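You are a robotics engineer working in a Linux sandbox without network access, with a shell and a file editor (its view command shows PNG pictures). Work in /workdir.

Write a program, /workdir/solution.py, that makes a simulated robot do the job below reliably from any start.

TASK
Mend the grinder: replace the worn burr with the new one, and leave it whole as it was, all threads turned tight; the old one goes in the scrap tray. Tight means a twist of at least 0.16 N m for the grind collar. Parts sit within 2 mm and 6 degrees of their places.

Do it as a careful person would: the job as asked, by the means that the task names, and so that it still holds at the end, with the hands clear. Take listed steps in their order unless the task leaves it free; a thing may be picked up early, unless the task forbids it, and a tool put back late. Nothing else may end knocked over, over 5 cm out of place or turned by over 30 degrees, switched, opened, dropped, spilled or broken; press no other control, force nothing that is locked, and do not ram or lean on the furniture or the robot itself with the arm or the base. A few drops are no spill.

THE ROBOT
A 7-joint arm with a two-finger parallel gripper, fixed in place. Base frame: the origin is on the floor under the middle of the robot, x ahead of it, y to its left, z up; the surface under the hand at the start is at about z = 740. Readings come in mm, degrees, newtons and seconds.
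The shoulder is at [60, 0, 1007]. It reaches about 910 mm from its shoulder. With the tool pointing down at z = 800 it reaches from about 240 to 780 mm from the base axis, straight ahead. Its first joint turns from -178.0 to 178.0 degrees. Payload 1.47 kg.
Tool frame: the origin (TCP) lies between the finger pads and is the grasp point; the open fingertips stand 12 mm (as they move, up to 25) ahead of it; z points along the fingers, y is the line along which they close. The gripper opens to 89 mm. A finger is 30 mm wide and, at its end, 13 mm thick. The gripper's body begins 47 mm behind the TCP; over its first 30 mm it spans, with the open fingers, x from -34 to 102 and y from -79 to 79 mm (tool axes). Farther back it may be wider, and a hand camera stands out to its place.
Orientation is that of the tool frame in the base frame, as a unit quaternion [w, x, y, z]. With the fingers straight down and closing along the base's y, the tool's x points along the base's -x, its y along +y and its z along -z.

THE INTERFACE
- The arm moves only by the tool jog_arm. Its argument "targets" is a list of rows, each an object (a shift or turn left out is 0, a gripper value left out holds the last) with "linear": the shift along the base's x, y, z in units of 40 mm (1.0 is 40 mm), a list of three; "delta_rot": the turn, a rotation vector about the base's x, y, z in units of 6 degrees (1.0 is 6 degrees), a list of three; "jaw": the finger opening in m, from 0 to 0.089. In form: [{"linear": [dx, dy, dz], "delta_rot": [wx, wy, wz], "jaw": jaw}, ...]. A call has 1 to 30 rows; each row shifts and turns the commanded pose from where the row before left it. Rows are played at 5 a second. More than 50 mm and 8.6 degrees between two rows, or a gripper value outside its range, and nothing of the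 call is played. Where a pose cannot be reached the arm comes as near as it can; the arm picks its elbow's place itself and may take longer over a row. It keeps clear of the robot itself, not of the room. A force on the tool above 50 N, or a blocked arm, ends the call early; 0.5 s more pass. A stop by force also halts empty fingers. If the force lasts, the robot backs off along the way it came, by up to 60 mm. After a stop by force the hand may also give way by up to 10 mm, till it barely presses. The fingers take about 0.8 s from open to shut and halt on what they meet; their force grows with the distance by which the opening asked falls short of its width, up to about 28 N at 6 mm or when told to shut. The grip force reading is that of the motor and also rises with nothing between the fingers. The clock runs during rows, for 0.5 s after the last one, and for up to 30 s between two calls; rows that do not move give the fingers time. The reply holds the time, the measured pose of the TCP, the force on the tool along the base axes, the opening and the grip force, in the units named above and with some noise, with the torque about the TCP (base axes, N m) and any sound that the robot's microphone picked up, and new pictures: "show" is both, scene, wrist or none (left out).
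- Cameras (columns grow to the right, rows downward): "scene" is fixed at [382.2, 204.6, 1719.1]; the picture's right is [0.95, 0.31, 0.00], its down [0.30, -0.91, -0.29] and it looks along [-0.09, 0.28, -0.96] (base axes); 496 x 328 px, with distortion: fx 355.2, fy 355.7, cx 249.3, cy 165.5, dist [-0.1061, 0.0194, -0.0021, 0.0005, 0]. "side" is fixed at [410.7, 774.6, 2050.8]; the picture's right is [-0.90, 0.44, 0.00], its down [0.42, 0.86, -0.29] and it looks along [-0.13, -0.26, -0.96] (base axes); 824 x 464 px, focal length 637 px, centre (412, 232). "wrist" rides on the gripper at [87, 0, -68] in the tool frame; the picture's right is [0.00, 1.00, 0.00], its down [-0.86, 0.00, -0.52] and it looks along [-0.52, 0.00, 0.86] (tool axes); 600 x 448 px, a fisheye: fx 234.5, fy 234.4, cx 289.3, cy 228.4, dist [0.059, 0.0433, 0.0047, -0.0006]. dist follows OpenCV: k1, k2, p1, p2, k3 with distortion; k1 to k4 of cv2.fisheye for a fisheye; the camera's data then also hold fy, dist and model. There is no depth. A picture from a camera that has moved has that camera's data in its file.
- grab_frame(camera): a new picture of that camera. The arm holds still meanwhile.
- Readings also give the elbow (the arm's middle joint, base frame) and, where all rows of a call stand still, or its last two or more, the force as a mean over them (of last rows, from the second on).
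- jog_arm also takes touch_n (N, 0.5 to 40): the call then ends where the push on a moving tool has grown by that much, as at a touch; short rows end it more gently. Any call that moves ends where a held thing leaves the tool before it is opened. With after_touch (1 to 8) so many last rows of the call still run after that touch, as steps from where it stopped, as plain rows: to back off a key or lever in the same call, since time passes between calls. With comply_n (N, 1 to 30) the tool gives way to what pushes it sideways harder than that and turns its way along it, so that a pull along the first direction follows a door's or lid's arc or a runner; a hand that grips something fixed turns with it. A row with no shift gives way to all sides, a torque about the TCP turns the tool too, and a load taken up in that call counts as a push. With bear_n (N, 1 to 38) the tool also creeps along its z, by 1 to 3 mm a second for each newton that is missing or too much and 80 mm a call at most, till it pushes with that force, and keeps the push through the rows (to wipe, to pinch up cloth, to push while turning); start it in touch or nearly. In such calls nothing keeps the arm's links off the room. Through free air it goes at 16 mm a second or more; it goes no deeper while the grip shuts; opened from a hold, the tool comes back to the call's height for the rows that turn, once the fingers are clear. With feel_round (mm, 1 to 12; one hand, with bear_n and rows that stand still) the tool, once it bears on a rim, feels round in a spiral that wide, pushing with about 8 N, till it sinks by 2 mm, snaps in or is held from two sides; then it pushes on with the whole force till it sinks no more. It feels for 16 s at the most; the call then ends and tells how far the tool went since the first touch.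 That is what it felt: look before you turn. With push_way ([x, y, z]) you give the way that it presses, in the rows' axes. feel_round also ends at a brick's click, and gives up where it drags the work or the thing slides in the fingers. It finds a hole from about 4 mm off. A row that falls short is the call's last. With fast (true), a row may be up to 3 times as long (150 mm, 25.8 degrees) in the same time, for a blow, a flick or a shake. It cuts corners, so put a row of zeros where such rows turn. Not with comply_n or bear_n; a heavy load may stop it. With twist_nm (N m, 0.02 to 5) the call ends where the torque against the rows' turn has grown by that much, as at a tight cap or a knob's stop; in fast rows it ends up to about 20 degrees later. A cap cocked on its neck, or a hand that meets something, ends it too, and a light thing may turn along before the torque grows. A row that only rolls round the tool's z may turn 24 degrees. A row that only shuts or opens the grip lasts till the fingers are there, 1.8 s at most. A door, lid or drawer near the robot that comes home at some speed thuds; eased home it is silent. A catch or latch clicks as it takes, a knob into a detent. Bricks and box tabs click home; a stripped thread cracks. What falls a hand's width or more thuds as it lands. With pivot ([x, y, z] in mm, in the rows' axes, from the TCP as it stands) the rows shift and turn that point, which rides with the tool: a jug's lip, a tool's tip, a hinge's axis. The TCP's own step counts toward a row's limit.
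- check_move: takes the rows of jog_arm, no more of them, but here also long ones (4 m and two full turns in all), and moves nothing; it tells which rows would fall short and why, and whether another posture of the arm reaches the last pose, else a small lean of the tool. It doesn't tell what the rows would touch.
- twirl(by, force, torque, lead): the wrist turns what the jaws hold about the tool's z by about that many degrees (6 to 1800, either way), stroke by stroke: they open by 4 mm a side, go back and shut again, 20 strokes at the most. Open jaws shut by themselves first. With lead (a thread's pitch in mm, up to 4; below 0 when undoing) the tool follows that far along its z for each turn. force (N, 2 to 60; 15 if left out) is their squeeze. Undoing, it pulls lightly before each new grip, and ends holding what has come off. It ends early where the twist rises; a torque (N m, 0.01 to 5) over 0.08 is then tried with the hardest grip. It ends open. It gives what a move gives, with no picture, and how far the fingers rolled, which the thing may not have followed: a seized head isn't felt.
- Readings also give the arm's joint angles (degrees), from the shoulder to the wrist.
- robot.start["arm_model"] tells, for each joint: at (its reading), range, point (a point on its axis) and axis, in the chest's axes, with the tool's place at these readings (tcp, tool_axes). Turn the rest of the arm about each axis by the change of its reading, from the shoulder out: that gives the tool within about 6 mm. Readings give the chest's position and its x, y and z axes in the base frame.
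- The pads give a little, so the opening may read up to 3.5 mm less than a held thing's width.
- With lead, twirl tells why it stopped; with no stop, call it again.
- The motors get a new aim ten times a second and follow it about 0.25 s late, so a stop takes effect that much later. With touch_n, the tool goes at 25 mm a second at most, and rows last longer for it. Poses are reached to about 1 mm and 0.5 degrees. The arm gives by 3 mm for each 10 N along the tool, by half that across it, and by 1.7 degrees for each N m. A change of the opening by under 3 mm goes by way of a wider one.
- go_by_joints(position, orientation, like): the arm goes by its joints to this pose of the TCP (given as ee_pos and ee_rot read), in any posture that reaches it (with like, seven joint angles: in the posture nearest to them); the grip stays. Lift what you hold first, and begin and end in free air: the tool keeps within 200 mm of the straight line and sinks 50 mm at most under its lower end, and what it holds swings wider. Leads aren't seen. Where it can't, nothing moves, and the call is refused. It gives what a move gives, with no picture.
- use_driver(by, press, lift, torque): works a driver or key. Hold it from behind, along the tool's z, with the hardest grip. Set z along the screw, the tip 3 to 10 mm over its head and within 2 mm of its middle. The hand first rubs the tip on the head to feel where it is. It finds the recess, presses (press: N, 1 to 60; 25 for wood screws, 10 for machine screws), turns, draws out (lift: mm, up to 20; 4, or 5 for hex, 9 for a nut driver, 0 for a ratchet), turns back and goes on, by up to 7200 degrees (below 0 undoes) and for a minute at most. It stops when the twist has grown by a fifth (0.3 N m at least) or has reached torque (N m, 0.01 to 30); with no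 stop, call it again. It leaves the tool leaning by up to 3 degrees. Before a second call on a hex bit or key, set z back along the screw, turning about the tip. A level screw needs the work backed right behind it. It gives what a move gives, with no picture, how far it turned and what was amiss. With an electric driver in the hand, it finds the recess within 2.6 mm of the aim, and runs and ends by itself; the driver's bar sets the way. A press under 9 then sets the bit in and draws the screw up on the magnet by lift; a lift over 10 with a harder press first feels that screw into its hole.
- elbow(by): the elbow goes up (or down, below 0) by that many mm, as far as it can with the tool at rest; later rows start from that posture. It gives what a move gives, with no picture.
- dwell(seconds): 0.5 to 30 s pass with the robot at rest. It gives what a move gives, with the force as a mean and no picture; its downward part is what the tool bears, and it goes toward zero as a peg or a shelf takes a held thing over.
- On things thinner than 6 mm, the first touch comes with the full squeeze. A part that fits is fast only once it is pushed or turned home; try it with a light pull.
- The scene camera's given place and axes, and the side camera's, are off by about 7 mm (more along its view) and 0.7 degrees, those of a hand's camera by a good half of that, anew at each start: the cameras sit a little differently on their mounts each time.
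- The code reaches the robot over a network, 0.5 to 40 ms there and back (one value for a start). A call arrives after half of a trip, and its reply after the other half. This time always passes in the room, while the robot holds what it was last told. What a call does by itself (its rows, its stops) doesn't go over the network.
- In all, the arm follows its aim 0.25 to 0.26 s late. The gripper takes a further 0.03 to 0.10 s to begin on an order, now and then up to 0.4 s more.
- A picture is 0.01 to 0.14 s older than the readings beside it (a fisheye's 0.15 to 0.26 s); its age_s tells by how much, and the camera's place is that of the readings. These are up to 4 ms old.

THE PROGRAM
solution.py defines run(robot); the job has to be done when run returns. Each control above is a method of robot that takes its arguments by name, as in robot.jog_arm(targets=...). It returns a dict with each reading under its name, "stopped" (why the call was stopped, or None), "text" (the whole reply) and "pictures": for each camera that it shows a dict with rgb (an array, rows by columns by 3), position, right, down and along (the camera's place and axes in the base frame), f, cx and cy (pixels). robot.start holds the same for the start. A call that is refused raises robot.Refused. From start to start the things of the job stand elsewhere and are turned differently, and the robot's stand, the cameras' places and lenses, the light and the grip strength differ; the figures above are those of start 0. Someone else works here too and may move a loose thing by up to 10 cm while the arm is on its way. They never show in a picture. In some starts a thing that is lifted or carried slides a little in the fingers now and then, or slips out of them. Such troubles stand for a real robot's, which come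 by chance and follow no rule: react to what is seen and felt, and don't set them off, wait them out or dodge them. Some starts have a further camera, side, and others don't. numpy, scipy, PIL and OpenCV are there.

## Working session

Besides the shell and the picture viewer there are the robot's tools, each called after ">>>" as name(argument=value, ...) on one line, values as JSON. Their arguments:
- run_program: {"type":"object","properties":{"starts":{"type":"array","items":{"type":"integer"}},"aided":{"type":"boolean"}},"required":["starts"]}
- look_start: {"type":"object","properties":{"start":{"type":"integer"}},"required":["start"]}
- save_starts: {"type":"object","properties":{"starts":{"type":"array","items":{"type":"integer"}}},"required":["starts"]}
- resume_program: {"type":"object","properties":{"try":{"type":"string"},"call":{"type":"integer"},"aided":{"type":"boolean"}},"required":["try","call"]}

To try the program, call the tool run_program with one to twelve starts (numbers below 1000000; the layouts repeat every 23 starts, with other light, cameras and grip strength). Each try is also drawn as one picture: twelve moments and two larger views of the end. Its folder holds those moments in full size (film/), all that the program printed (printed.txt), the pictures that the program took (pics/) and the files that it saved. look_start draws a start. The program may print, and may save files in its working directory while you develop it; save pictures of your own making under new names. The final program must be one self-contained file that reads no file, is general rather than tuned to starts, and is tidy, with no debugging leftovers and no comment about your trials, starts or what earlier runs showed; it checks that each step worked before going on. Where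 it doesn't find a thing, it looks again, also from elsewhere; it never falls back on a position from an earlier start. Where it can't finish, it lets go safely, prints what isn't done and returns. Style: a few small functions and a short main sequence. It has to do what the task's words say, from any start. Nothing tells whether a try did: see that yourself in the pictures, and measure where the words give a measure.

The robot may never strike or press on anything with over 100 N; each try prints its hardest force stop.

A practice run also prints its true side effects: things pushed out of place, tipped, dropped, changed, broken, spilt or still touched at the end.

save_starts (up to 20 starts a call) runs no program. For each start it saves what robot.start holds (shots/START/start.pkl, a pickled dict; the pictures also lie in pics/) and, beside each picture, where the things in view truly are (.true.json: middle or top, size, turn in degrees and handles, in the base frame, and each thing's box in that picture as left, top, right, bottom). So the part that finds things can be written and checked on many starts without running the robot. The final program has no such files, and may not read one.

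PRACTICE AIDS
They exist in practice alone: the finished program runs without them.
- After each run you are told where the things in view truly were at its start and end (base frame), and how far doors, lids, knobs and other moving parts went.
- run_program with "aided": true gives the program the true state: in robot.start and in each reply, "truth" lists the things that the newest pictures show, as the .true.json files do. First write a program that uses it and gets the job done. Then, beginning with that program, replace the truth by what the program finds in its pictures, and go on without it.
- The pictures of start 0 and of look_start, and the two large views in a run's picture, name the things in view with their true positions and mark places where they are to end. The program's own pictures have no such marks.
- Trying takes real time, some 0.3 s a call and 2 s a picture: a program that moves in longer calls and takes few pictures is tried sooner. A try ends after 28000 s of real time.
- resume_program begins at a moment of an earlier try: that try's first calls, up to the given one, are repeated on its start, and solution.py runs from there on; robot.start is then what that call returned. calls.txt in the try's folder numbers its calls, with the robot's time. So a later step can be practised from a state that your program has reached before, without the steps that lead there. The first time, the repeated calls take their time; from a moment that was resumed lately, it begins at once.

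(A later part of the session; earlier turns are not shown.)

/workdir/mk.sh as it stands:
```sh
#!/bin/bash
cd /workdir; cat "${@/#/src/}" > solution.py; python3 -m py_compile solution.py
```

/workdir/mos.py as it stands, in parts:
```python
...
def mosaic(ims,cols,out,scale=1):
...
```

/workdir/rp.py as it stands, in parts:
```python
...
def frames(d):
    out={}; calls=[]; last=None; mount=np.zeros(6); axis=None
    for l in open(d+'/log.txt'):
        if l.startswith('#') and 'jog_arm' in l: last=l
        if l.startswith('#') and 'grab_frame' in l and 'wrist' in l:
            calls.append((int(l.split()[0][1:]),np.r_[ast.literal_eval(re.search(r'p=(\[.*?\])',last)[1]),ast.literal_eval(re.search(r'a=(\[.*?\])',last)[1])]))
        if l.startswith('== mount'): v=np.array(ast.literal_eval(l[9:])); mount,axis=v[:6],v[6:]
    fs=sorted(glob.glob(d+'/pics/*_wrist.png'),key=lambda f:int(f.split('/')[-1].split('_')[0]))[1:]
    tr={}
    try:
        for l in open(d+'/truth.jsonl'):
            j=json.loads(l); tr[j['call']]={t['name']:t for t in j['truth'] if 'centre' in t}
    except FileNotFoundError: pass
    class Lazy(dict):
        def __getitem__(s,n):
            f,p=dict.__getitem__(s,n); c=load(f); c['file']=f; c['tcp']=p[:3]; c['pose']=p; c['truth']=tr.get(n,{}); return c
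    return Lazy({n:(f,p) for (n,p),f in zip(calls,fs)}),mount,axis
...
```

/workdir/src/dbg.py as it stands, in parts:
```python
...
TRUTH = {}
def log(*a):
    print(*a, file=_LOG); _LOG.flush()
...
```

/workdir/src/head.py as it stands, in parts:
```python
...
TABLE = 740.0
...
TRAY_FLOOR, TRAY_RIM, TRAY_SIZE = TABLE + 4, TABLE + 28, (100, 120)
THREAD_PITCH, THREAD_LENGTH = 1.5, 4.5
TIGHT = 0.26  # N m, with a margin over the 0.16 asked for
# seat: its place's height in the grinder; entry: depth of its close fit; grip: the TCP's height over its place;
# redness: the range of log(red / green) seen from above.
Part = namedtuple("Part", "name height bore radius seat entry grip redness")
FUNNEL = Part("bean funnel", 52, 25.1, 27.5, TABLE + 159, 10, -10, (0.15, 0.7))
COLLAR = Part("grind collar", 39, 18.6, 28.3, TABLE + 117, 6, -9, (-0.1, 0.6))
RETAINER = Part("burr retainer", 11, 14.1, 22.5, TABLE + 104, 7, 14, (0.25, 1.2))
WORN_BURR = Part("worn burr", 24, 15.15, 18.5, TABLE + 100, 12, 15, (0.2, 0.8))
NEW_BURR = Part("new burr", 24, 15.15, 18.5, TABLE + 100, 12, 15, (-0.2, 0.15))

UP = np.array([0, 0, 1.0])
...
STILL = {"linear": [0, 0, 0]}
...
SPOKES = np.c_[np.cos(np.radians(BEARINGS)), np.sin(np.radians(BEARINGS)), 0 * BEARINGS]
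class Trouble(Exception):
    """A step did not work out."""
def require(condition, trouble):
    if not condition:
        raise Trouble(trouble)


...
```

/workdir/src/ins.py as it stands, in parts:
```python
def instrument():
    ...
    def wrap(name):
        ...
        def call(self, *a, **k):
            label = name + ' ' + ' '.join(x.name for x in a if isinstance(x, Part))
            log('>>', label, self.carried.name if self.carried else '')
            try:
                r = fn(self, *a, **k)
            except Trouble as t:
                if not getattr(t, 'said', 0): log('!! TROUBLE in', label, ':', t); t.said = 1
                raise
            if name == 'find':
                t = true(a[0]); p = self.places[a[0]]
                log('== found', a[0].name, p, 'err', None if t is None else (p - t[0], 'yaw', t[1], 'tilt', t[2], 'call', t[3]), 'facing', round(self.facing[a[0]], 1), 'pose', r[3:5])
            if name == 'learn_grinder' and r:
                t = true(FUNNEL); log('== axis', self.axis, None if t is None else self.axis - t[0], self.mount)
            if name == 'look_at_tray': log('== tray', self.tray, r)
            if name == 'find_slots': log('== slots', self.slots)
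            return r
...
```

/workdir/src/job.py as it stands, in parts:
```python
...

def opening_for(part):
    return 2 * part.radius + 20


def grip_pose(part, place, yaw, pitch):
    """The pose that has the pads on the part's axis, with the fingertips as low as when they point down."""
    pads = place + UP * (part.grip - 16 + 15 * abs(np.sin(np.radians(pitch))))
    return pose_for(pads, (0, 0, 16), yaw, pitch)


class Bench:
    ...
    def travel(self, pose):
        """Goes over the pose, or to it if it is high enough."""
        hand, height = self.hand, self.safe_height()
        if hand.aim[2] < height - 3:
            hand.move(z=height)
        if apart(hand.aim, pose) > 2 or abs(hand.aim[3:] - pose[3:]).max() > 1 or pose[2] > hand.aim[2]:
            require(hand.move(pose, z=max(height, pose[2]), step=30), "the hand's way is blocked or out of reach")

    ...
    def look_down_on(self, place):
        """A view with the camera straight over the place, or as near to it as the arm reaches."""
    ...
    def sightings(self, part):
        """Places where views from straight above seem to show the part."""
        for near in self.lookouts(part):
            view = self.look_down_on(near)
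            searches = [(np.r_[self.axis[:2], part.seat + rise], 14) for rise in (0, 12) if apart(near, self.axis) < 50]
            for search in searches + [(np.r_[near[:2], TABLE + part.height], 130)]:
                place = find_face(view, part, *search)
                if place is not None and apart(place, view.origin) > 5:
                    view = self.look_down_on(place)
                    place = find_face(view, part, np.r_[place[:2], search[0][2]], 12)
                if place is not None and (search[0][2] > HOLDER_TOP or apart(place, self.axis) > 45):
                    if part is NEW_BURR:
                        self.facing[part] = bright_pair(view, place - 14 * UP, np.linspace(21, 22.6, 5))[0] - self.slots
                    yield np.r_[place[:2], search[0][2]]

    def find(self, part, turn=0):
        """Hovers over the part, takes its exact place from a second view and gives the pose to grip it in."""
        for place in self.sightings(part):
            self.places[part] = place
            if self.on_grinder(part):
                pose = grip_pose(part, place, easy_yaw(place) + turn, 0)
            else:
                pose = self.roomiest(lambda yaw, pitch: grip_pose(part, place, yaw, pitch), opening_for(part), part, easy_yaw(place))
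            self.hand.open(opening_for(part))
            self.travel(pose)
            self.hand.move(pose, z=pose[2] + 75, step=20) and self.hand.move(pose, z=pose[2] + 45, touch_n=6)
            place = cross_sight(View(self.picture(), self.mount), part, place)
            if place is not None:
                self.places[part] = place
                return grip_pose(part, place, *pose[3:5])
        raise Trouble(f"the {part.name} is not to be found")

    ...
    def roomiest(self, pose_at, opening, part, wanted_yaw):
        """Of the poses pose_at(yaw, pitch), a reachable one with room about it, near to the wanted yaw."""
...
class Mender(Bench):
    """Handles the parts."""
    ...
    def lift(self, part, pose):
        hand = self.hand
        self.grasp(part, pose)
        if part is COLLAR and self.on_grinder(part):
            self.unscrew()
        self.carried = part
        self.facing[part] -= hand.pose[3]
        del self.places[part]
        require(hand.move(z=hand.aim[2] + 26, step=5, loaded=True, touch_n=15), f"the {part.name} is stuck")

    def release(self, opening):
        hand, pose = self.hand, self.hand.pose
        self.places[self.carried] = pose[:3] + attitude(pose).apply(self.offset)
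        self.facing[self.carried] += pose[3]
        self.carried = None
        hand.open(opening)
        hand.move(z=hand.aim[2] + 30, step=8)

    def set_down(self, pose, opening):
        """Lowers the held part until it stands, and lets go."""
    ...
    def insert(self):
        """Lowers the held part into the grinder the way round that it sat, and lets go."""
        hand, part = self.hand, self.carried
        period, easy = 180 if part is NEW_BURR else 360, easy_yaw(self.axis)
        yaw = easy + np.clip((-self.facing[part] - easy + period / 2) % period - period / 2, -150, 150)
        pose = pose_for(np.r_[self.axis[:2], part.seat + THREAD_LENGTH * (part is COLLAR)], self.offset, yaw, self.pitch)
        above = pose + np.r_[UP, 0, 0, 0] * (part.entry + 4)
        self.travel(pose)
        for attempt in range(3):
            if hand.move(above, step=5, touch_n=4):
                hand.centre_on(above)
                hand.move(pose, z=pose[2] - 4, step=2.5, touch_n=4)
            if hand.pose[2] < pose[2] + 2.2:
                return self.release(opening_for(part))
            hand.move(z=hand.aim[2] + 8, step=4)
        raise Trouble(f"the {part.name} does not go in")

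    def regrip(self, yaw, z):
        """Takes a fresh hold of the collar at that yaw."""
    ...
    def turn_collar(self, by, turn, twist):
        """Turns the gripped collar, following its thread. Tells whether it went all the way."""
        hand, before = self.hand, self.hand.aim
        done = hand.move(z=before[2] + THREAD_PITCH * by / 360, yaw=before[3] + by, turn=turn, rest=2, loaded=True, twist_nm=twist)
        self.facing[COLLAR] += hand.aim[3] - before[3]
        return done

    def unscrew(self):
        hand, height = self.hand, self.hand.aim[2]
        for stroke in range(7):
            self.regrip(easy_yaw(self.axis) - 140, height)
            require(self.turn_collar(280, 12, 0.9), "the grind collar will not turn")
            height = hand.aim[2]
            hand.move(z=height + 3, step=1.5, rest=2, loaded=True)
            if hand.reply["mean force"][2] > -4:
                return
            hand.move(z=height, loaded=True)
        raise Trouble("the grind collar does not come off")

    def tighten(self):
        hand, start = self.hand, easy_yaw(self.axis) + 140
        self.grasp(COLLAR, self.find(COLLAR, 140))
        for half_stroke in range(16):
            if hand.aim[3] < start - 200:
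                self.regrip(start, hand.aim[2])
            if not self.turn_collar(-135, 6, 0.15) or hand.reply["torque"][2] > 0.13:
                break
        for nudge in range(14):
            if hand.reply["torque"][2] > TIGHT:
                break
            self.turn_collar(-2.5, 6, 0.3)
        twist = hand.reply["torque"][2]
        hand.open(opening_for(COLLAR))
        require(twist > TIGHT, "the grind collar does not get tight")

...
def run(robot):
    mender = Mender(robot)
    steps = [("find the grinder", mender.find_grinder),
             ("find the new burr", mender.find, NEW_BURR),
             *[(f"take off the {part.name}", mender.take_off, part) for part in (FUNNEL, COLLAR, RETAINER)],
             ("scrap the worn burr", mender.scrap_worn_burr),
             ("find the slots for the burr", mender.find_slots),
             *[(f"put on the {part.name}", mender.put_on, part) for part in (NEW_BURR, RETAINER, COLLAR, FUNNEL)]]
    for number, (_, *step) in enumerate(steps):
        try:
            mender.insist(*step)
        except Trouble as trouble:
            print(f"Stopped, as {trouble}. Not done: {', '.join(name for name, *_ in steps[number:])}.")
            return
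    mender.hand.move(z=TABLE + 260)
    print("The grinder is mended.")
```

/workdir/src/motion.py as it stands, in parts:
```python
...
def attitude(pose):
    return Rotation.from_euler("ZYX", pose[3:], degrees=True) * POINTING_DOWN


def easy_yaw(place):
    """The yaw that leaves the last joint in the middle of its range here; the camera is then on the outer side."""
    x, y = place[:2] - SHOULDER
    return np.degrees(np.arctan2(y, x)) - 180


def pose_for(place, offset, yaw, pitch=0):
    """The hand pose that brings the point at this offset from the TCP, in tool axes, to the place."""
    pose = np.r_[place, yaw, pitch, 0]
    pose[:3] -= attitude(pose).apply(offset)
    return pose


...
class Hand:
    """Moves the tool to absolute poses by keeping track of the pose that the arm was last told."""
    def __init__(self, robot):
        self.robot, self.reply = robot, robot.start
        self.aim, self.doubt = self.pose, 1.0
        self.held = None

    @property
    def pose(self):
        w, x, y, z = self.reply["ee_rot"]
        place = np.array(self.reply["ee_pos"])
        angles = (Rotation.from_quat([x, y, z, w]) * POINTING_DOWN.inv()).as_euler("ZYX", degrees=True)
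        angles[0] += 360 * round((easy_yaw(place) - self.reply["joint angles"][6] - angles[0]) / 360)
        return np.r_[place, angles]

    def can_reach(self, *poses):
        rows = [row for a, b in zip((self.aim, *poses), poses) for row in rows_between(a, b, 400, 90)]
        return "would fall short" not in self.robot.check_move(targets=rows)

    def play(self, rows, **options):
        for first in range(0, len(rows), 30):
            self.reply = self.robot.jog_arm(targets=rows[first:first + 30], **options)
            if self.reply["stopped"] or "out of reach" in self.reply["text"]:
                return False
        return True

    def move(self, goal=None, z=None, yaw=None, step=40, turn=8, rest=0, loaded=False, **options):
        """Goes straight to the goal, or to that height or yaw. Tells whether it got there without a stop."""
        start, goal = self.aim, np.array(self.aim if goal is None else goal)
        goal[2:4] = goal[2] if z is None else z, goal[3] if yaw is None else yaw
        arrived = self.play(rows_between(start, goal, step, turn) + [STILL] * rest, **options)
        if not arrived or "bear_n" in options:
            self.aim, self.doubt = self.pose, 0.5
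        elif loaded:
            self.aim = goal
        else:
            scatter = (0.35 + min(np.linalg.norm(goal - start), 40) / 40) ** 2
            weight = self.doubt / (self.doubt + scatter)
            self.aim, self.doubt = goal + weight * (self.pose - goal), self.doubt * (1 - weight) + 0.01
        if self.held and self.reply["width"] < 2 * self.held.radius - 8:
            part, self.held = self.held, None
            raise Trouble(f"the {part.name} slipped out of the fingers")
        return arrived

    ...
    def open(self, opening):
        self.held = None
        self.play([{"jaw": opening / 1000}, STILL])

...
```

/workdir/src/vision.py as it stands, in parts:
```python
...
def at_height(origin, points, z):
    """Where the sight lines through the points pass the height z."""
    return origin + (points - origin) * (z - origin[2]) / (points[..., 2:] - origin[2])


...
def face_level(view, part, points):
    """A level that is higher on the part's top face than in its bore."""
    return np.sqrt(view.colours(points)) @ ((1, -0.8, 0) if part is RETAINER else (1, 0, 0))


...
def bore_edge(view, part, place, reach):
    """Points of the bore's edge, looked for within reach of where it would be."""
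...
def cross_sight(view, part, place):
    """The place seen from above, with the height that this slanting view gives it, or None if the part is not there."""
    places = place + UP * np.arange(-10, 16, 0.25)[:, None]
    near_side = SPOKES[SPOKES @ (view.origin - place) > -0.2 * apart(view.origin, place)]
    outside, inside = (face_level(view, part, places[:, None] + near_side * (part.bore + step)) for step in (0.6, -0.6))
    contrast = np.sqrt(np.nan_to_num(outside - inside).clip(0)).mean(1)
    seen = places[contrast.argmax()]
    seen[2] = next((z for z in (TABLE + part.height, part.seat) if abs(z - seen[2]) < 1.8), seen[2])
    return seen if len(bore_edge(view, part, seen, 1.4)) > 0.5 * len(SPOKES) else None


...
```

```bash
cd /workdir; python3 - <<'E'
v=open('/workdir/src/vision.py').read()
v=v.replace("(1, -0.8, 0)","(1, -0.4, 0)")
v=v.replace('''if abs(z - seen[2]) < 1.8), seen[2])
    return seen if len(bore_edge(view, part, seen, 1.4)) > 0.5 * len(SPOKES) else None''','''if abs(z - seen[2]) < 2.6), seen[2])
    return seen if contrast.max() > 0.8 else None''')
open('/workdir/src/vision.py','w').write(v)
j=open('/workdir/src/job.py').read()
j=j.replace("yield np.r_[place[:2], search[0][2]]","yield at_height(view.origin, place, search[0][2])")
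j=j.replace('''pose = self.roomiest(lambda yaw, pitch: grip_pose(part, place, yaw, pitch), opening_for(part), part, easy_yaw(place))''',
'''wanted = nearest_turn(easy_yaw(self.axis) + self.facing[part], easy_yaw(place), part.symmetry)
                pose = self.roomiest(lambda yaw, pitch: grip_pose(part, place, yaw, pitch), opening_for(part), part, wanted)''')
j=j.replace('''        period, easy = 180 if part is NEW_BURR else 360, easy_yaw(self.axis)
        yaw = easy + np.clip((-self.facing[part] - easy + period / 2) % period - period / 2, -150, 150)
''','''        easy, turn = easy_yaw(self.axis), THREAD_TURN * (part is COLLAR) - self.facing[part]
        yaw = np.clip(nearest_turn(turn, easy, part.symmetry), easy - 155, easy + 155)
''').replace("THREAD_LENGTH * (part is COLLAR)","THREAD_RISE * THREAD_TURN * (part is COLLAR)").replace("THREAD_PITCH * by / 360","THREAD_RISE * by")
j=j.replace('''def opening_for(''','''def nearest_turn(angle, to, period):
    return angle + period * round((to - angle) / period)


def opening_for(''')
a=j.index('    def unscrew'); b=j.index('    def tighten')
j=j[:a]+'''    def unscrew(self):
        """Turns the collar until a light pull finds it free."""
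        hand, height = self.hand, self.hand.aim[2]
        for stroke in range(1, 8):
            self.regrip(easy_yaw(self.axis) - 140, height)
            require(self.turn_collar(280, 12, 0.9), "the grind collar will not turn")
            height = hand.aim[2]
            if stroke * 280 > THREAD_TURN and hand.move(z=height + 10, step=2.5, loaded=True, touch_n=8):
                return
        raise Trouble("the grind collar does not come off")

'''+j[b:]
j=j.replace('''        self.carried = part
        self.facing[part] -= hand.pose[3]
        del self.places[part]
        require(hand.move(z=hand.aim[2] + 26, step=5, loaded=True, touch_n=15), f"the {part.name} is stuck")
''','''        self.carried = part
        self.facing[part] -= hand.pose[3]
        del self.places[part]
        if not hand.move(z=hand.aim[2] + 26, step=5, loaded=True, touch_n=15):
            self.release(opening_for(part))
            raise Trouble(f"the {part.name} is stuck")
''')
open('/workdir/src/job.py','w').write(j)
h=open('/workdir/src/head.py').read()
h=h.replace("THREAD_PITCH, THREAD_LENGTH = 1.5, 4.5","THREAD_RISE, THREAD_TURN = 1.5 / 360, 1075  # mm for each degree, and degrees from loose to tight")
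h=h.replace('name height bore radius seat entry grip redness','name height bore radius seat entry grip symmetry redness')
h=h.replace("-10, (0.15","-10, 360, (0.15").replace("-9, (-0.1","-9, 360, (-0.1").replace("14, (0.25","14, 360, (0.25").replace("15, (0.2","15, 180, (0.2").replace("15, (-0.2","15, 180, (-0.2")
h=h.replace("# redness: the range","# symmetry: the turn after which it is as before; redness: the range")
open('/workdir/src/head.py','w').write(h)
i=open('/workdir/src/ins.py').read()
i=i.replace("self.axis - t[0], self.mount)","self.axis - t[0], self.mount); log('== mount', np.r_[self.mount, self.axis].round(3).tolist())")
open('/workdir/src/ins.py','w').write(i)
E
python3 t13.py | grep retai
cat > rep.py <<'E'
"""compact report on a batch of runs: python3 rep.py 018"""
import sys,glob,re,json,numpy as np
np.set_printoptions(suppress=True,precision=1,linewidth=200)
for b in sys.argv[1:]:
  for d in sorted(glob.glob(f'runs/{b}_*'),key=lambda s:int(s.split('start')[1])):
    L=open(d+'/log.txt').read().split('\n'); o=[]; cur=''; ctx=''; call=0; tries=0
    for l in L:
        if l.startswith('#'): call=int(l.split()[0][1:])
        if l.startswith('>>'):
            ctx=l[3:].strip()
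            if ctx.startswith('survey') and call>45: o.append(f'survey@{call}')
        if l.startswith('== axis'): o.append('ax'+re.findall(r'\[.*?\]',l)[1] if 'None' not in l else 'ax?')
        if l.startswith('!!'): o.append(f'\n     !!{call} '+l[14:].replace('the ',''))
        if 'passed its limit' in l and l.startswith('#'): o.append(f'FORCE@{call}')
        if 'heard' in l: o.append(l.split('heard:')[1].strip()+f'@{call}')
        if 'out of reach' in l and 'TROUBLE' not in l and '| ' in l and 'row' not in l[:14]: o.append(f'reach@{call}')
        if ctx.startswith('insert') and 'n=2 ' in l and 'touch' not in l: pass
        if l.startswith('== blocked'): o.append(l[3:]+f'@{call}')
        if l.startswith('   .. is_bare') and 'False' in l: o.append(f'notbare@{call}')
        if l.startswith('   .. cross_sight') and l.endswith('None'): o.append(f'nocross@{call}')
        if l.startswith('== twist'): o.append(l[3:])
        if l.startswith('== found') and 'array' in l:
            e=np.array(eval(re.search(r'array\((\[.*?\])\)',l)[1]))
            if np.abs(e).max()>1.35: o.append(f'err {l.split()[3]}{e}@{call}')
        if l.startswith('Traceback'): o.append('CRASH')
    print(d[5:],f'calls {call}',*o,'|',open(d+'/printed.txt').read().strip()[:200].replace('The grinder is mended.','OK'))
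E
python3 - <<'E'
i=open('/workdir/src/ins.py').read()
i+='''    move0 = Hand.move
    def move(self, goal=None, **k):
        r = move0(self, goal, **k)
        if k.get('step') == 2.5 and k.get('touch_n') == 4 and self.pose[2] > goal[2] + 2.2: log('== blocked', self.held.name.split()[1], round(self.pose[2] - goal[2], 1))
        return r
    Hand.move = move
    open0 = Hand.open
    def open_(self, o):
        if self.held is COLLAR and self.reply['torque'][2] > 0.12: log('== twist', self.reply['torque'][2])
        return open0(self, o)
    Hand.open = open_
'''
open('/workdir/src/ins.py','w').write(i)
E
./mk.sh head.py vision.py motion.py job.py ins.py dbg.py
```

```text
burr retai held     [-2.67  0.43  0.66] [-10.     0.29   0.38] [0.   0.69 0.87]
burr retai hover    [0.21 1.61 1.  ] [-1.    1.56  1.  ] [0.75 1.68 1.  ]
burr retai off30    [13.17  0.42  0.3 ] [9.75 0.3  0.21] [15.75  0.51  0.43]
burr retai off4     [3.92 0.97 0.44] [-0.5   0.49  0.24] [7.25 1.56 0.71]
burr retai off60    [15.15  0.28  0.14] [12.5   0.13  0.07] [15.75  0.51  0.24]
burr retai off8     [13.42  0.41  0.27] [7.75 0.33 0.22] [15.75  0.58  0.46]
burr retai over     [-0.21 -0.34  0.  ] [-0.85 -0.81  0.  ] [0.85 0.25 0.  ]
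```

>>> run_program(starts=[1,4,12,15,17,18], aided=true)

```text
start 1: the program ran to its end; ended at 646 s after 581 calls; force stops 0; side effects: none; picture: runs/018_start1/film.png
truly, at the start (base frame, mm): new burr middle [303.0, 312.0, 752.0], turned 171.0 degrees; bean funnel middle [120.0, 480.0, 873.0], turned 0.0 degrees; grind collar middle [120.0, 480.0, 837.0], turned 0.0 degrees; worn burr middle [120.0, 480.0, 828.0], turned 0.0 degrees; scrap tray top [295.0, 556.0, 744.0], turned -104.0 degrees; scrap tray middle [295.0, 556.0, 754.0], turned -104.0 degrees
truly, at the end (base frame, mm): new burr middle [245.0, 352.0, 752.0], turned -38.0 degrees; burr retainer middle [182.0, 360.0, 745.0], turned -19.0 degrees; bean funnel middle [1.0, 542.0, 766.0], turned 10.0 degrees; grind collar middle [60.0, 359.0, 759.0], turned -161.0 degrees; worn burr middle [296.0, 558.0, 756.0], turned -16.0 degrees; scrap tray top [295.0, 556.0, 744.0], turned -104.0 degrees; scrap tray middle [295.0, 556.0, 754.0], turned -104.0 degrees; grinder leaflet middle [88.0, 824.0, 873.0], turned 4.0 degrees
Stopped, as the new burr is not to be found. Not done: put on the new burr, put on the burr retainer, put on the grind collar, put on the bean funnel.

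start 4: the program ran to its end; ended at 549 s after 462 calls; force stops 0; side effects: none; picture: runs/018_start4/film.png
truly, at the start (base frame, mm): new burr middle [79.0, 500.0, 752.0], turned 54.0 degrees; bean funnel middle [170.0, 530.0, 873.0], turned 0.0 degrees; grind collar middle [170.0, 530.0, 837.0], turned 0.0 degrees; worn burr middle [170.0, 530.0, 828.0], turned 0.0 degrees; scrap tray top [438.0, 511.0, 744.0], turned -142.0 degrees
truly, at the end (base frame, mm): new burr middle [170.0, 530.0, 828.0], turned 0.0 degrees; bean funnel middle [170.0, 530.0, 873.0], turned -1.0 degrees; grind collar middle [170.0, 530.0, 838.0], turned 7.0 degrees; worn burr middle [439.0, 510.0, 756.0], turned -24.0 degrees; scrap tray top [438.0, 511.0, 744.0], turned -142.0 degrees; scrap tray middle [438.0, 511.0, 754.0], turned -142.0 degrees; grinder leaflet middle [106.0, 857.0, 873.0], turned -9.0 degrees
The grinder is mended.

start 12: the program ran to its end; ended at 490 s after 438 calls; force stops 0; side effects: grinder collar on the floor; picture: runs/018_start12/film.png
truly, at the start (base frame, mm): new burr middle [303.0, 376.0, 752.0], turned 118.0 degrees; bean funnel middle [170.0, 480.0, 873.0], turned 0.0 degrees; grind collar middle [170.0, 480.0, 837.0], turned 0.0 degrees; worn burr middle [170.0, 480.0, 828.0], turned 0.0 degrees; scrap tray top [368.0, 534.0, 744.0], turned -5.0 degrees
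truly, at the end (base frame, mm): new burr middle [303.0, 376.0, 752.0], turned 118.0 degrees; burr retainer middle [170.0, 480.0, 838.0], turned 0.0 degrees; bean funnel middle [110.0, 360.0, 766.0], turned -65.0 degrees; grind collar middle [22.0, 322.0, 19.0], turned 66.0 degrees; worn burr middle [170.0, 480.0, 828.0], turned 0.0 degrees; scrap tray top [368.0, 534.0, 744.0], turned -5.0 degrees; scrap tray middle [368.0, 534.0, 754.0], turned -5.0 degrees; grinder leaflet middle [164.0, 805.0, 873.0], turned -1.0 degrees
Stopped, as the grind collar is not to be found. Not done: take off the grind collar, take off the burr retainer, scrap the worn burr, find the slots for the burr, put on the new burr, put on the burr retainer, put on the grind collar, put on the bean funnel.

start 15: the program ran to its end; ended at 527 s after 441 calls; force stops 0; side effects: none; picture: runs/018_start15/film.png
truly, at the start (base frame, mm): new burr middle [401.0, 575.0, 752.0], turned -135.0 degrees; bean funnel middle [70.0, 530.0, 873.0], turned 0.0 degrees; grind collar middle [70.0, 530.0, 837.0], turned 0.0 degrees; worn burr middle [70.0, 530.0, 828.0], turned 0.0 degrees; scrap tray top [249.0, 558.0, 744.0], turned 28.0 degrees; scrap tray middle [249.0, 558.0, 754.0], turned 28.0 degrees
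truly, at the end (base frame, mm): new burr middle [70.0, 530.0, 828.0], turned 180.0 degrees; bean funnel middle [71.0, 531.0, 873.0], turned 0.0 degrees; grind collar middle [70.0, 530.0, 838.0], turned -1.0 degrees; worn burr middle [249.0, 558.0, 756.0], turned -18.0 degrees; scrap tray top [249.0, 558.0, 744.0], turned 28.0 degrees; scrap tray middle [249.0, 558.0, 754.0], turned 28.0 degrees; grinder leaflet middle [111.0, 899.0, 873.0], turned 2.0 degrees
The grinder is mended.

start 17: the program ran to its end; ended at 545 s after 435 calls; force stops 0; side effects: none; picture: runs/018_start17/film.png
truly, at the start (base frame, mm): new burr middle [83.0, 282.0, 752.0], turned -79.0 degrees; bean funnel middle [120.0, 430.0, 873.0], turned 0.0 degrees; grind collar middle [120.0, 430.0, 837.0], turned 0.0 degrees; worn burr middle [120.0, 430.0, 828.0], turned 0.0 degrees; scrap tray top [282.0, 485.0, 744.0], turned -14.0 degrees; scrap tray middle [282.0, 485.0, 754.0], turned -14.0 degrees; grinder leaflet middle [185.0, 790.0, 873.0], turned 2.0 degrees
truly, at the end (base frame, mm): new burr middle [120.0, 430.0, 828.0], turned 0.0 degrees; bean funnel middle [120.0, 431.0, 873.0], turned 0.0 degrees; grind collar middle [120.0, 430.0, 838.0], turned 0.0 degrees; worn burr middle [282.0, 484.0, 756.0], turned -17.0 degrees; scrap tray top [283.0, 485.0, 744.0], turned -14.0 degrees; scrap tray middle [283.0, 485.0, 754.0], turned -14.0 degrees; grinder leaflet middle [185.0, 790.0, 873.0], turned 2.0 degrees
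The grinder is mended.

start 18: the program ran to its end; ended at 553 s after 481 calls; force stops 0; side effects: none; picture: runs/018_start18/film.png
truly, at the start (base frame, mm): new burr middle [396.0, 640.0, 752.0], turned -17.0 degrees; bean funnel middle [220.0, 580.0, 873.0], turned 0.0 degrees; grind collar middle [220.0, 580.0, 837.0], turned 0.0 degrees; worn burr middle [220.0, 580.0, 828.0], turned 0.0 degrees; scrap tray top [250.0, 462.0, 744.0], turned -83.0 degrees
truly, at the end (base frame, mm): new burr middle [221.0, 581.0, 828.0], turned 1.0 degrees; burr retainer middle [221.0, 580.0, 838.0], turned 0.0 degrees; bean funnel middle [221.0, 580.0, 873.0], turned 0.0 degrees; grind collar middle [220.0, 580.0, 838.0], turned 4.0 degrees; worn burr middle [251.0, 463.0, 756.0], turned -127.0 degrees; scrap tray top [250.0, 462.0, 744.0], turned -83.0 degrees; scrap tray middle [250.0, 462.0, 754.0], turned -83.0 degrees; grinder leaflet middle [334.0, 882.0, 873.0], turned 17.0 degrees
The grinder is mended.
```

```bash
cd /workdir; python3 rep.py 018 | cut -c1-420; grep -B7 -A3 "left the tool" runs/018_start12/log.txt | grep -v check_move | cut -c1-200 | tail -9
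```

```text
018_start1 calls 581 ax[ 0.1 -0.1  0. ] 
     !!264 insert  : new burr slipped out of fingers survey@271 survey@316 
     !!325 find new burr : new burr is not to be found survey@331 survey@376 
     !!385 find new burr : new burr is not to be found survey@391 survey@445 
     !!454 find new burr : new burr is not to be found survey@460 survey@510 
     !!519 find new burr : new burr is not to be found survey@525 survey@570 
     !!579 find new burr : new burr is not to be found | Stopped, as the new burr is not to be found. Not done: put on the new burr, put on the burr retainer, put on the grind collar, put on the bean funnel.
018_start4 calls 462 ax[0.3 0.1 0. ] nocross@150 survey@150 blocked burr 9.7@285 twist 0.3 | OK
018_start12 calls 438 ax[0.2 0.  0. ] 
     !!143 park  : grind collar slipped out of fingers thud@145 survey@150 nocross@206 survey@206 
     !!216 find grind collar : grind collar is not to be found err collar[148.8 158.8 811.8]@231 
     !!238 lift grind collar : fingers missed grind collar survey@244 survey@302 
     !!311 find grind collar : grind collar is not to be found survey@317 survey@358 
     !!367 find grind collar : grind collar is not to be found survey@373 survey@427 
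     !!436 find grind collar : grind collar is not to be found | Stopped, as the grind collar is not to be found. Not done: take off the grind collar, take off the burr retainer, scrap the worn burr, find the slots for the burr, put on the new burr, put on the burr
018_start15 calls 441 ax[ 0.4 -0.   0. ] twist 0.27 | OK
018_start17 calls 435 ax[0.  0.2 0. ] twist 0.28 | OK
018_start18 calls 481 ax[0.2 0.  0. ] twist 0.27 | OK
#139 jog_arm n=6 {'touch_n': 15} t=171.5 p=[170.7, 479.2, 886.3] a=[36.8, 0.1, -0.3] j7=-124.7 F=[0.2, 0.5, -1.2] T=[-0.05, 0.0, -0.03] w=57.6 
>> park  grind collar
      | every row is in reach
      | every row is in reach
#142 jog_arm n=1  t=172.2 p=[170.7, 480.0, 894.7] a=[36.8, 0.1, -0.2] j7=-125.4 F=[-0.5, -0.1, 0.6] T=[0.03, -0.02, 0.0] w=57.6 
#143 jog_arm n=16  t=174.4 p=[108.9, 440.7, 893.9] a=[-19.2, -0.3, 0.2] j7=-76.3 F=[-0.8, 0.6, -0.2] T=[-0.04, -0.12, 0.02] w=0.0 stopped in row 9: the held thing left the tool; the commande
!! TROUBLE in park  : the grind collar slipped out of the fingers
>> let_go  grind collar
>> release  grind collar
```

```bash
cd /workdir; grep -B9 -A1 "left the tool" runs/018_start1/log.txt | grep jog | cut -c1-180; cat > t14.py <<'E'
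exec(open('src/head.py').read()+open('src/vision.py').read())
from rp import *; from mos import mosaic
F,m,ax=frames('runs/018_start1'); k=[n for n in F if n>264]; ims=[F[k[0]]['rgb'][...,::-1]]; print(F[k[0]]['truth']['new burr'])
F,m,ax=frames('runs/018_start12'); k=[n for n in F if n>143]; ims+=[F[k[0]]['rgb'][...,::-1]]; print(k[:3],F[k[0]]['truth'].get('grind collar'))
mosaic(ims,2,'v/a.png')
E
python3 t14.py
```

```text
{'name': 'new burr', 'centre': [245.0, 352.0, 752.0], 'size': [46.0, 37.0, 24.0], 'yaw': -38.0, 'tilt': 180, 'foot_top_z': [740.0, 764.0]}
[150, 153, 156] {'name': 'grind collar', 'centre': [22.0, 322.0, 19.0], 'size': [57.0, 57.0, 39.0], 'yaw': 66.0, 'tilt': 180, 'foot_top_z': [0.0, 39.0]}
```

View /workdir/v/a.png

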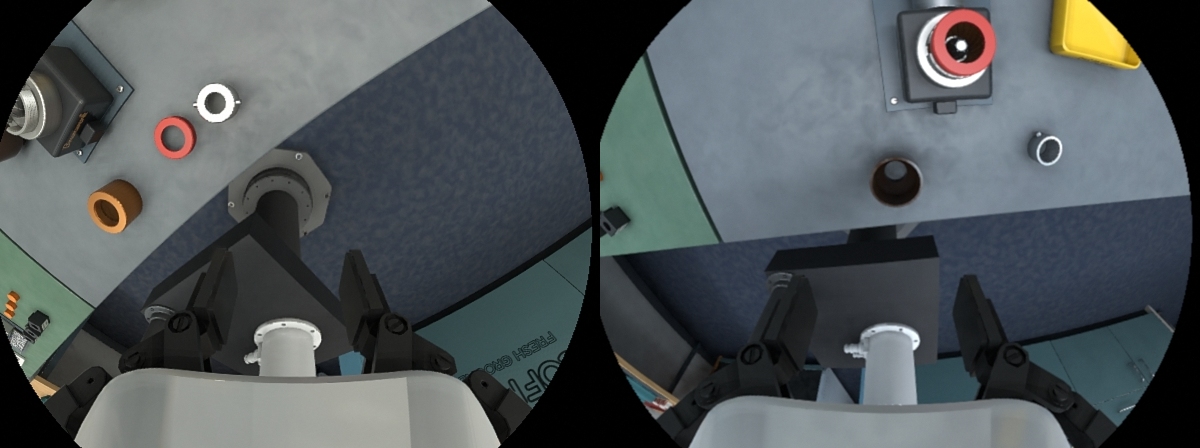

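```bash
cd /workdir; awk '/^#25[89] /,/^#267 /' runs/018_start1/log.txt | grep -v -e check_move -e "in reach" | cut -c1-180; awk '/^#14[2-8] /' runs/018_start4/log.txt | tail -2 | cut -c1-150;  grep -A3 -B12 "cross_sight.*None" runs/018_start4/log.txt | grep -e "\.\." -e "==" | cut -c1-200; grep -A12 "== blocked" runs/018_start4/log.txt | cut -c1-170;  grep -B4 "== blocked" runs/018_start4/log.txt | cut -c1-170
```

```text
#258 jog_arm n=9 {'touch_n': 6} t=298.6 p=[302.0, 311.6, 780.8] a=[-105.8, 0.1, -0.1] j7=-15.3 F=[-0.3, 0.2, -0.1] T=[0.0, 0.03, 0.0] w=57.1 
#259 jog_arm n=1  t=299.4 p=[302.7, 312.1, 778.9] a=[-105.8, 0.1, -0.2] j7=-14.8 F=[0.0, 0.5, 0.7] T=[-0.01, 0.02, 0.03] w=57.1 
#260 jog_arm n=1  t=300.1 p=[302.5, 310.6, 779.0] a=[-105.8, 0.1, -0.1] j7=-15.1 F=[-0.4, -1.2, -0.1] T=[0.02, 0.01, -0.02] w=57.1 
#261 jog_arm n=1  t=300.8 p=[302.9, 312.2, 779.0] a=[-105.8, -0.4, 0.3] j7=-13.8 F=[0.0, 0.4, 0.0] T=[-0.02, 0.02, -0.02] w=57.1 
#262 jog_arm n=3  t=302.8 p=[302.9, 312.3, 779.1] a=[-105.8, -0.4, 0.3] j7=-13.7 F=[0.19, 0.05, 0.22] T=[-0.04, -0.06, -0.05] w=37.7 
#263 jog_arm n=6 {'touch_n': 15} t=304.5 p=[303.6, 313.4, 804.0] a=[-105.8, -0.4, 0.3] j7=-18.0 F=[-0.7, 0.4, 0.2] T=[-0.03, -0.03, 0.02] w=37.7 
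>> insert  new burr
#264 jog_arm n=2  t=305.4 p=[303.3, 314.1, 882.2] a=[-105.8, -0.2, 0.3] j7=-26.5 F=[0.2, 0.2, 0.0] T=[0.0, -0.03, 0.01] w=27.6 
!! TROUBLE in insert  : the new burr slipped out of the fingers
>> let_go  new burr
>> release  new burr
#265 jog_arm n=2  t=306.9 p=[303.4, 314.2, 881.4] a=[-105.8, -0.2, 0.3] j7=-26.5 F=[-0.03, -0.08, 0.06] T=[0.0, -0.04, 0.0] w=57.4 
#266 jog_arm n=4  t=308.3 p=[304.7, 312.9, 913.1] a=[-105.8, -0.1, 0.3] j7=-28.4 F=[-0.3, 0.3, 0.3] T=[0.01, 0.02, -0.01] w=57.4 
#267 jog_arm n=1 {'touch_n': 15} t=309.1 p=[304.5, 312.3, 919.4] a=[-105.9, -0.2, 0.3] j7=-28.6 F=[0.0, -0.2, 0.2] T=[0.01, 0.01, 0.0] w=57.4 
#147 jog_arm n=3  t=189.2 p=[33.7, 589.0, 844.7] a=[-112.4, 0.1, 0.1] j7=38.5 F=[-0.1, -0.1, -0.5] T=[0.02, 0.01, -0.02] w=76.9 
#148 jog_arm n=1 {'touch_n': 6} t=190.9 p=[35.8, 590.6, 812.7] a=[-112.4, 0.1, 0.1] j7=39.3 F=[-0.2, -0.3, -0.2] T=[0.02, -0.02, 0.0] w=76.9 
   .. find_face grind collar [ 34.8 589.6 779. ] 130 -> [ 34.8 589.5 776.5]
   .. cross_sight grind collar [ 34.9 589.5 779. ] -> None
== blocked burr 9.7
#286 jog_arm n=2  t=327.3 p=[169.5, 532.7, 873.9] a=[-42.2, -7.8, 0.1] j7=-44.0 F=[0.2, -0.1, -1.1] T=[-0.02, -0.02, 0.04] w=37.5 
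#287 jog_arm n=1 {'touch_n': 4} t=328.0 p=[169.6, 530.3, 874.0] a=[-42.2, -7.8, 0.1] j7=-44.1 F=[-0.3, -0.9, -0.9] T=[-0.01, 0.01, -0.01] w=37.5 
#288 jog_arm n=1  t=328.7 p=[168.6, 531.1, 873.2] a=[-42.2, -8.5, -0.0] j7=-43.7 F=[-0.1, 0.2, -0.5] T=[-0.01, -0.01, 0.0] w=37.5 
#289 jog_arm n=9 {'touch_n': 4} t=331.1 p=[168.2, 530.5, 856.8] a=[-41.8, -8.1, -0.1] j7=-43.5 F=[0.2, 0.5, -0.5] T=[0.02, -0.05, -0.04] w=37.5 stopped in row 9: the forc
>> release  new burr
#290 jog_arm n=2  t=332.2 p=[168.2, 530.5, 856.9] a=[-41.8, -8.1, -0.1] j7=-43.5 F=[0.16, -0.16, -0.23] T=[0.0, 0.01, -0.01] w=57.1 
#291 jog_arm n=4  t=333.5 p=[169.3, 531.3, 885.1] a=[-41.8, -8.0, -0.1] j7=-44.9 F=[0.9, -0.2, 0.1] T=[0.03, 0.02, 0.02] w=57.1 
>> find new burr 
#292 check_move n=1 
      | every row is in reach
#293 jog_arm n=1  t=334.2 p=[169.0, 530.7, 889.5] a=[-41.8, -8.0, -0.1] j7=-45.1 F=[0.0, -0.1, 0.5] T=[-0.02, 0.01, 0.03] w=57.1 
#294 jog_arm n=8  t=336.5 p=[151.5, 444.3, 895.0] a=[-101.8, 0.0, 0.0] j7=1.1 F=[0.4, 0.3, 0.4] T=[0.02, 0.02, -0.02] w=57.1 
#282 jog_arm n=7  t=323.2 p=[168.2, 531.4, 883.3] a=[-41.8, -7.9, 0.1] j7=-44.8 F=[-0.4, 0.3, -1.6] T=[0.0, 0.02, 0.01] w=37.5 
#283 jog_arm n=2 {'touch_n': 4} t=324.1 p=[168.7, 530.9, 873.5] a=[-41.7, -7.8, 0.1] j7=-44.4 F=[0.1, 0.0, -1.0] T=[-0.01, 0.02, -0.02] w=37.5 
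#284 jog_arm n=1  t=324.9 p=[168.7, 530.9, 873.1] a=[-41.7, -7.8, 0.1] j7=-44.4 F=[-1.0, 0.1, -1.9] T=[-0.02, 0.0, 0.0] w=37.5 
#285 jog_arm n=8 {'touch_n': 4} t=326.3 p=[169.1, 532.2, 866.8] a=[-41.7, -7.8, 0.1] j7=-44.1 F=[0.3, 0.0, -1.6] T=[0.04, -0.01, -0.01] w=37.5 stopped in row 5: the force
== blocked burr 9.7
```

```bash
cd /workdir; grep -n -e "== slots" -e "^#33[5-9] " -e "^#34[0-2] " runs/017_start0/log.txt | cut -c1-140; sed -n '338,342p' runs/017_start0/calls.txt | cut -c1-150; cat > src/x2.py <<'E'

def run(robot):
    h = Hand(robot)
    h.move(z=900)
    for spot in ((-30, 480), (100, 400), (330, 420), (400, 560), (0, 600)):
        e = easy_yaw(np.array(spot)); line = ''
        for d in range(-150, 151, 30):
            line += '%d:%d%d ' % (d, h.can_reach(np.r_[spot, 890, e + d, 65, 0], np.r_[spot, 765, e + d, 65, 0]), h.can_reach(np.r_[spot, 890, e + d, -25, 0], np.r_[spot, 765, e + d, -25, 0]))
        print(spot, line)
    spot = (330, 380); e = easy_yaw(np.array(spot))
    for d in (0, 40, 80, -40, -80):
        h.move(np.r_[spot, 900, e + d, -25, 0]); a = h.reply['joint angles']
        ok = h.move(np.r_[spot, 900, e + d, 65, 0]); print(d, ok, np.round(a), np.round(h.reply['joint angles']), h.pose.round(), h.reply['elbow'])
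        robot.grab_frame(camera='scene')
        ok = h.move(np.r_[spot, 900, e + d, 0, 0]); print('   back', ok, np.round(h.reply['joint angles']), h.pose.round())
E
./mk.sh head.py vision.py motion.py job.py x2.py dbg.py
```

```text
705:#335 check_move n=1 
707:#336 jog_arm n=5  t=375.4 p=[195.0, 444.9, 880.3] a=[-106.9, -0.0, -0.2] j7=17.9 F=[1.0, -0.3, -0.7] T=[0.0, 0.02, 0.02] w=46.1 
709:#337 jog_arm n=2  t=376.3 p=[195.2, 445.4, 879.8] a=[-107.0, -0.1, -0.2] j7=17.9 F=[-0.03, 0.1, 0.0] T=[0.03, -0.01, 0.0] w=46.1 
711:#338 grab_frame n=0 {'camera': 'wrist'}
713:== slots 0.008291684667912847
716:#339 check_move n=1 
718:#340 jog_arm n=6  t=378.1 p=[320.5, 364.6, 879.2] a=[-125.7, 0.0, 0.0] j7=13.6 F=[0.1, 0.6, 0.0] T=[0.02, -0.01, 0.04] w=46.1 
720:#341 jog_arm n=2  t=379.0 p=[320.4, 364.4, 878.9] a=[-125.7, -0.1, 0.1] j7=13.6 F=[-0.19, 0.16, -0.17] T=[0.01, 0.01, 0.0] w=46.1 
722:#342 grab_frame n=0 {'camera': 'wrist'}
338 376.3 s grab_frame
339 376.3 s check_move
340 378.1 s jog_arm
341 379.0 s jog_arm
342 379.0 s grab_frame
```

>>> resume_program(try="017_start0", call=300, aided=true)

```text
start 0: the program ran to its end; ended at 383 s after 131 calls; force stops 3, the hardest at 50 N; side effects: none; picture: runs/019_start0/film.png
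truly, at the start (base frame, mm): new burr middle [371.0, 433.0, 752.0], turned -114.0 degrees; bean funnel middle [220.0, 530.0, 873.0], turned 0.0 degrees; grind collar middle [220.0, 530.0, 837.0], turned 0.0 degrees; worn burr middle [220.0, 530.0, 828.0], turned 0.0 degrees; scrap tray top [375.0, 561.0, 744.0], turned 26.0 degrees; grinder leaflet middle [257.0, 782.0, 873.0], turned 2.0 degrees
truly, at the end (base frame, mm): new burr middle [371.0, 433.0, 752.0], turned -114.0 degrees; burr retainer middle [52.0, 445.0, 745.0], turned -51.0 degrees; bean funnel middle [159.0, 410.0, 766.0], turned -67.0 degrees; grind collar middle [85.0, 535.0, 759.0], turned 30.0 degrees; worn burr middle [220.0, 531.0, 828.0], turned 0.0 degrees; scrap tray top [375.0, 561.0, 744.0], turned 26.0 degrees; scrap tray middle [375.0, 561.0, 754.0], turned 26.0 degrees; grinder leaflet middle [257.0, 782.0, 873.0], turned 2.0 degrees
(-30, 480) -150:01 -120:11 -90:11 -60:11 -30:11 0:11 30:11 60:11 90:11 120:11 150:01 
(100, 400) -150:11 -120:11 -90:11 -60:11 -30:11 0:11 30:11 60:11 90:11 120:11 150:11 
(330, 420) -150:01 -120:11 -90:11 -60:11 -30:11 0:11 30:11 60:11 90:11 120:11 150:01 
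(400, 560) -150:01 -120:01 -90:11 -60:11 -30:10 0:10 30:10 60:11 90:11 120:01 150:01 
(0, 600) -150:01 -120:01 -90:11 -60:11 -30:11 0:10 30:11 60:11 90:11 120:01 150:01 
0 True [  9.  38.  60.  94. -26.  92.  20.] [ 71.  16. -18. 164.  -2. -64.   6.] [ 331.  380.  900. -126.   65.   -0.] [116.7, 112.6, 1275.4]
   back True [ 29.   4.  26. 124.  -3.  52.   2.] [ 330.  381.  901. -126.   -0.    0.]
40 True [ 37.  22.  29. 101. -22.  83. -22.] [  22.   -2.   15.  148.  102.   52. -143.] [331. 380. 901. -86.  65.  -0.] [94.3, 30.3, 1304.3]
   back True [ 25.   4.  30. 124.  -3.  52. -38.] [331. 380. 900. -86.  -0.   0.]
80 True [ 33.  12.  33. 116. -32.  67. -51.] [  -0.   22.   32.  121.   55.   72. -136.] [331. 381. 900. -45.  65.   0.] [210.2, 26.6, 1262.3]
   back True [ 20.   5.  35. 124.  -4.  52. -77.] [330. 381. 900. -46.   0.  -0.]
-40 True [ 28.  21.  23. 102.   6.  79.  34.] [  30.   -2.   43.  147. -102.   51.  144.] [ 330.  380.  900. -166.   65.   -1.] [68.9, 47.4, 1300.3]
   back True [ 30.   4.  24. 124.  -2.  52.  42.] [ 330.  380.  900. -166.    0.   -0.]
-80 True [ 24.  11.  21. 117.  22.  63.  59.] [ 57.  21.  26. 119. -67.  88. 143.] [ 330.  380.  900. -205.   65.    0.] [121.2, 139.9, 1265.3]
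   back True [ 32.   4.  23. 124.  -3.  52.  82.] [ 330.  380.  900. -205.    0.    0.]
```

```bash
cd /workdir; python3 - <<'E'
import glob,cv2; from mos import mosaic
fs=sorted(glob.glob('runs/019_start0/pics/*_scene.png'))[-5:]; print(fs)
mosaic([cv2.imread(f)[40:328,60:400] for f in fs[:4]],4,'v/a.png',1)
E
```

```text
['runs/019_start0/pics/452_scene.png', 'runs/019_start0/pics/456_scene.png', 'runs/019_start0/pics/460_scene.png', 'runs/019_start0/pics/464_scene.png', 'runs/019_start0/pics/468_scene.png']
```

View /workdir/v/a.png

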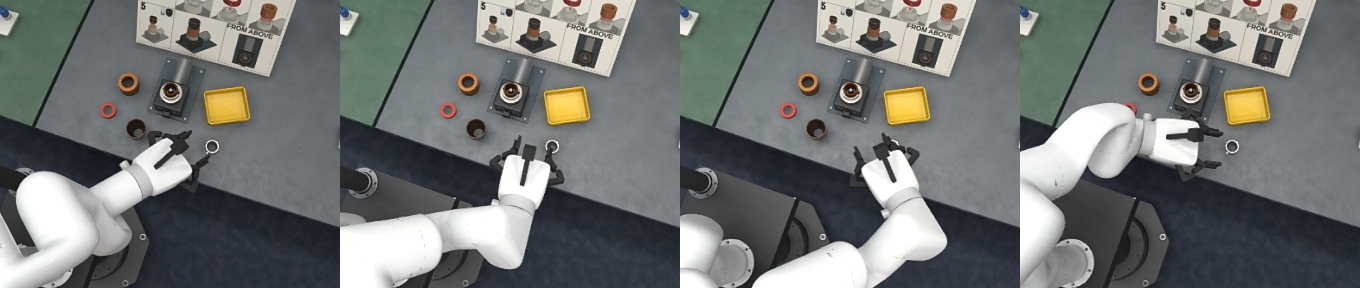

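```bash
cd /workdir; python3 - <<'E'
m=open('/workdir/src/motion.py').read()
m=m.replace('''        self.robot, self.reply = robot, robot.start
        self.aim, self.doubt = self.pose, 1.0
''','''        self.robot, self.reply = robot, robot.start
        self.rough_yaw = easy_yaw(np.array(self.reply["ee_pos"])) - self.reply["joint angles"][6]
        self.aim, self.doubt = self.pose, 1.0
''').replace('''        place = np.array(self.reply["ee_pos"])
''','').replace('''        angles[0] += 360 * round((easy_yaw(place) - self.reply["joint angles"][6] - angles[0]) / 360)
        return np.r_[place, angles]''','''        return np.r_[self.reply["ee_pos"], nearest_turn(angles[0], self.rough_yaw, 360), angles[1:]]''')
m=m.replace('''        arrived = self.play(rows_between''','''        self.rough_yaw = (start[3] + goal[3]) / 2
        arrived = self.play(rows_between''')
m=m.replace('''def easy_yaw(''','''def nearest_turn(angle, to, period):
    return angle + period * round((to - angle) / period)


def easy_yaw(''')
open('/workdir/src/motion.py','w').write(m)
j=open('/workdir/src/job.py').read()
j=j.replace('''def nearest_turn(angle, to, period):
    return angle + period * round((to - angle) / period)


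''','')
open('/workdir/src/job.py','w').write(j)
E
cat > src/x2.py <<'E'

def run(robot):
    np.set_printoptions(suppress=True, precision=1)
    m = Mender(robot); h = m.hand; m.axis = np.array([220, 530, 899.]); m.mount = np.array([-0.4, 0.8, 5.5, 0.1, -0.1, -0.4])
    log('== mount', np.r_[m.mount, m.axis].tolist())
    h.move(z=900); robot.grab_frame(camera='scene')
    work = np.array([330., 385, TABLE]); yaw = easy_yaw(work) + 20
    def shots(part, tag):
        c = np.array(TRUTH[part.name]['centre'], float); m.look_down_on(c); log('SHOT', robot.n, part.name, tag, TRUTH[part.name]); return np.array(TRUTH[part.name]['centre'], float)
    spots = {NEW_BURR: (430, 400), RETAINER: (52, 445), COLLAR: (85, 535), FUNNEL: (159, 410)}
    for part in (NEW_BURR, RETAINER, COLLAR, FUNNEL):
        try:
            for k in range(4):
                c = shots(part, k); t = TRUTH[part.name]; lying = 45 < t['tilt'] < 135
                h1, h2 = (part.radius, part.height / 2) if lying else (part.height / 2, part.radius)
                y = yaw if k else easy_yaw(c) + (90 if part is FUNNEL else 0)
                c[2] = TABLE + h1
                u2 = Rotation.from_euler('z', y, degrees=True).apply([-1, 0, 0])
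                shift = 8 * (part is FUNNEL) * (UP, u2, -UP, -u2)[k]
                pose = np.r_[c + shift + UP * max(0, 29 - h1 - shift[2]) + u2 * np.clip(25 - h2, 0, 12), y, -25, 0]
                h.open(opening_for(part) + 6); m.travel(pose); h.move(pose, z=pose[2] + 45, step=20)
                ok = h.move(pose, step=5, touch_n=6); h.play([{'jaw': 0}, STILL, STILL]); w = h.reply['width']
                off = attitude(h.pose).inv().apply(c - h.pose[:3]); h.held = part
                h.move(z=h.aim[2] + 26, step=5)
                put = pose_for(work + UP * h2, off, yaw, 65)
                m.travel(put); h.move(put, z=put[2] + 40, step=20); h.move(put, z=put[2] - 8, step=3, touch_n=3); dz = h.pose[2] - put[2]
                h.open(opening_for(part) + 6); h.move(z=h.aim[2] + 50, step=8); h.move(z=890)
                robot.grab_frame(camera='scene'); t = TRUTH[part.name]
                print(part.name, k, ok, w, off, 'dz', round(dz, 1), '->', t['centre'], t['tilt'], t['yaw'])
            c = shots(part, 4); c[2] = TABLE + part.height
            pose = grip_pose(part, c, easy_yaw(c), 0); m.travel(pose); h.move(pose, z=pose[2] + 40); m.places[part] = c; m.facing[part] = 0; m.lift(part, pose)
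            m.set_down(pose_for(np.r_[spots[part], TABLE + part.height], m.offset, easy_yaw(np.array(spots[part])), 0), opening_for(part))
        except Trouble as t:
            print('trouble', t); h.open(89); h.move(z=900)
E
./mk.sh head.py vision.py motion.py job.py x2.py dbg.py
```

```text
(no output)
```

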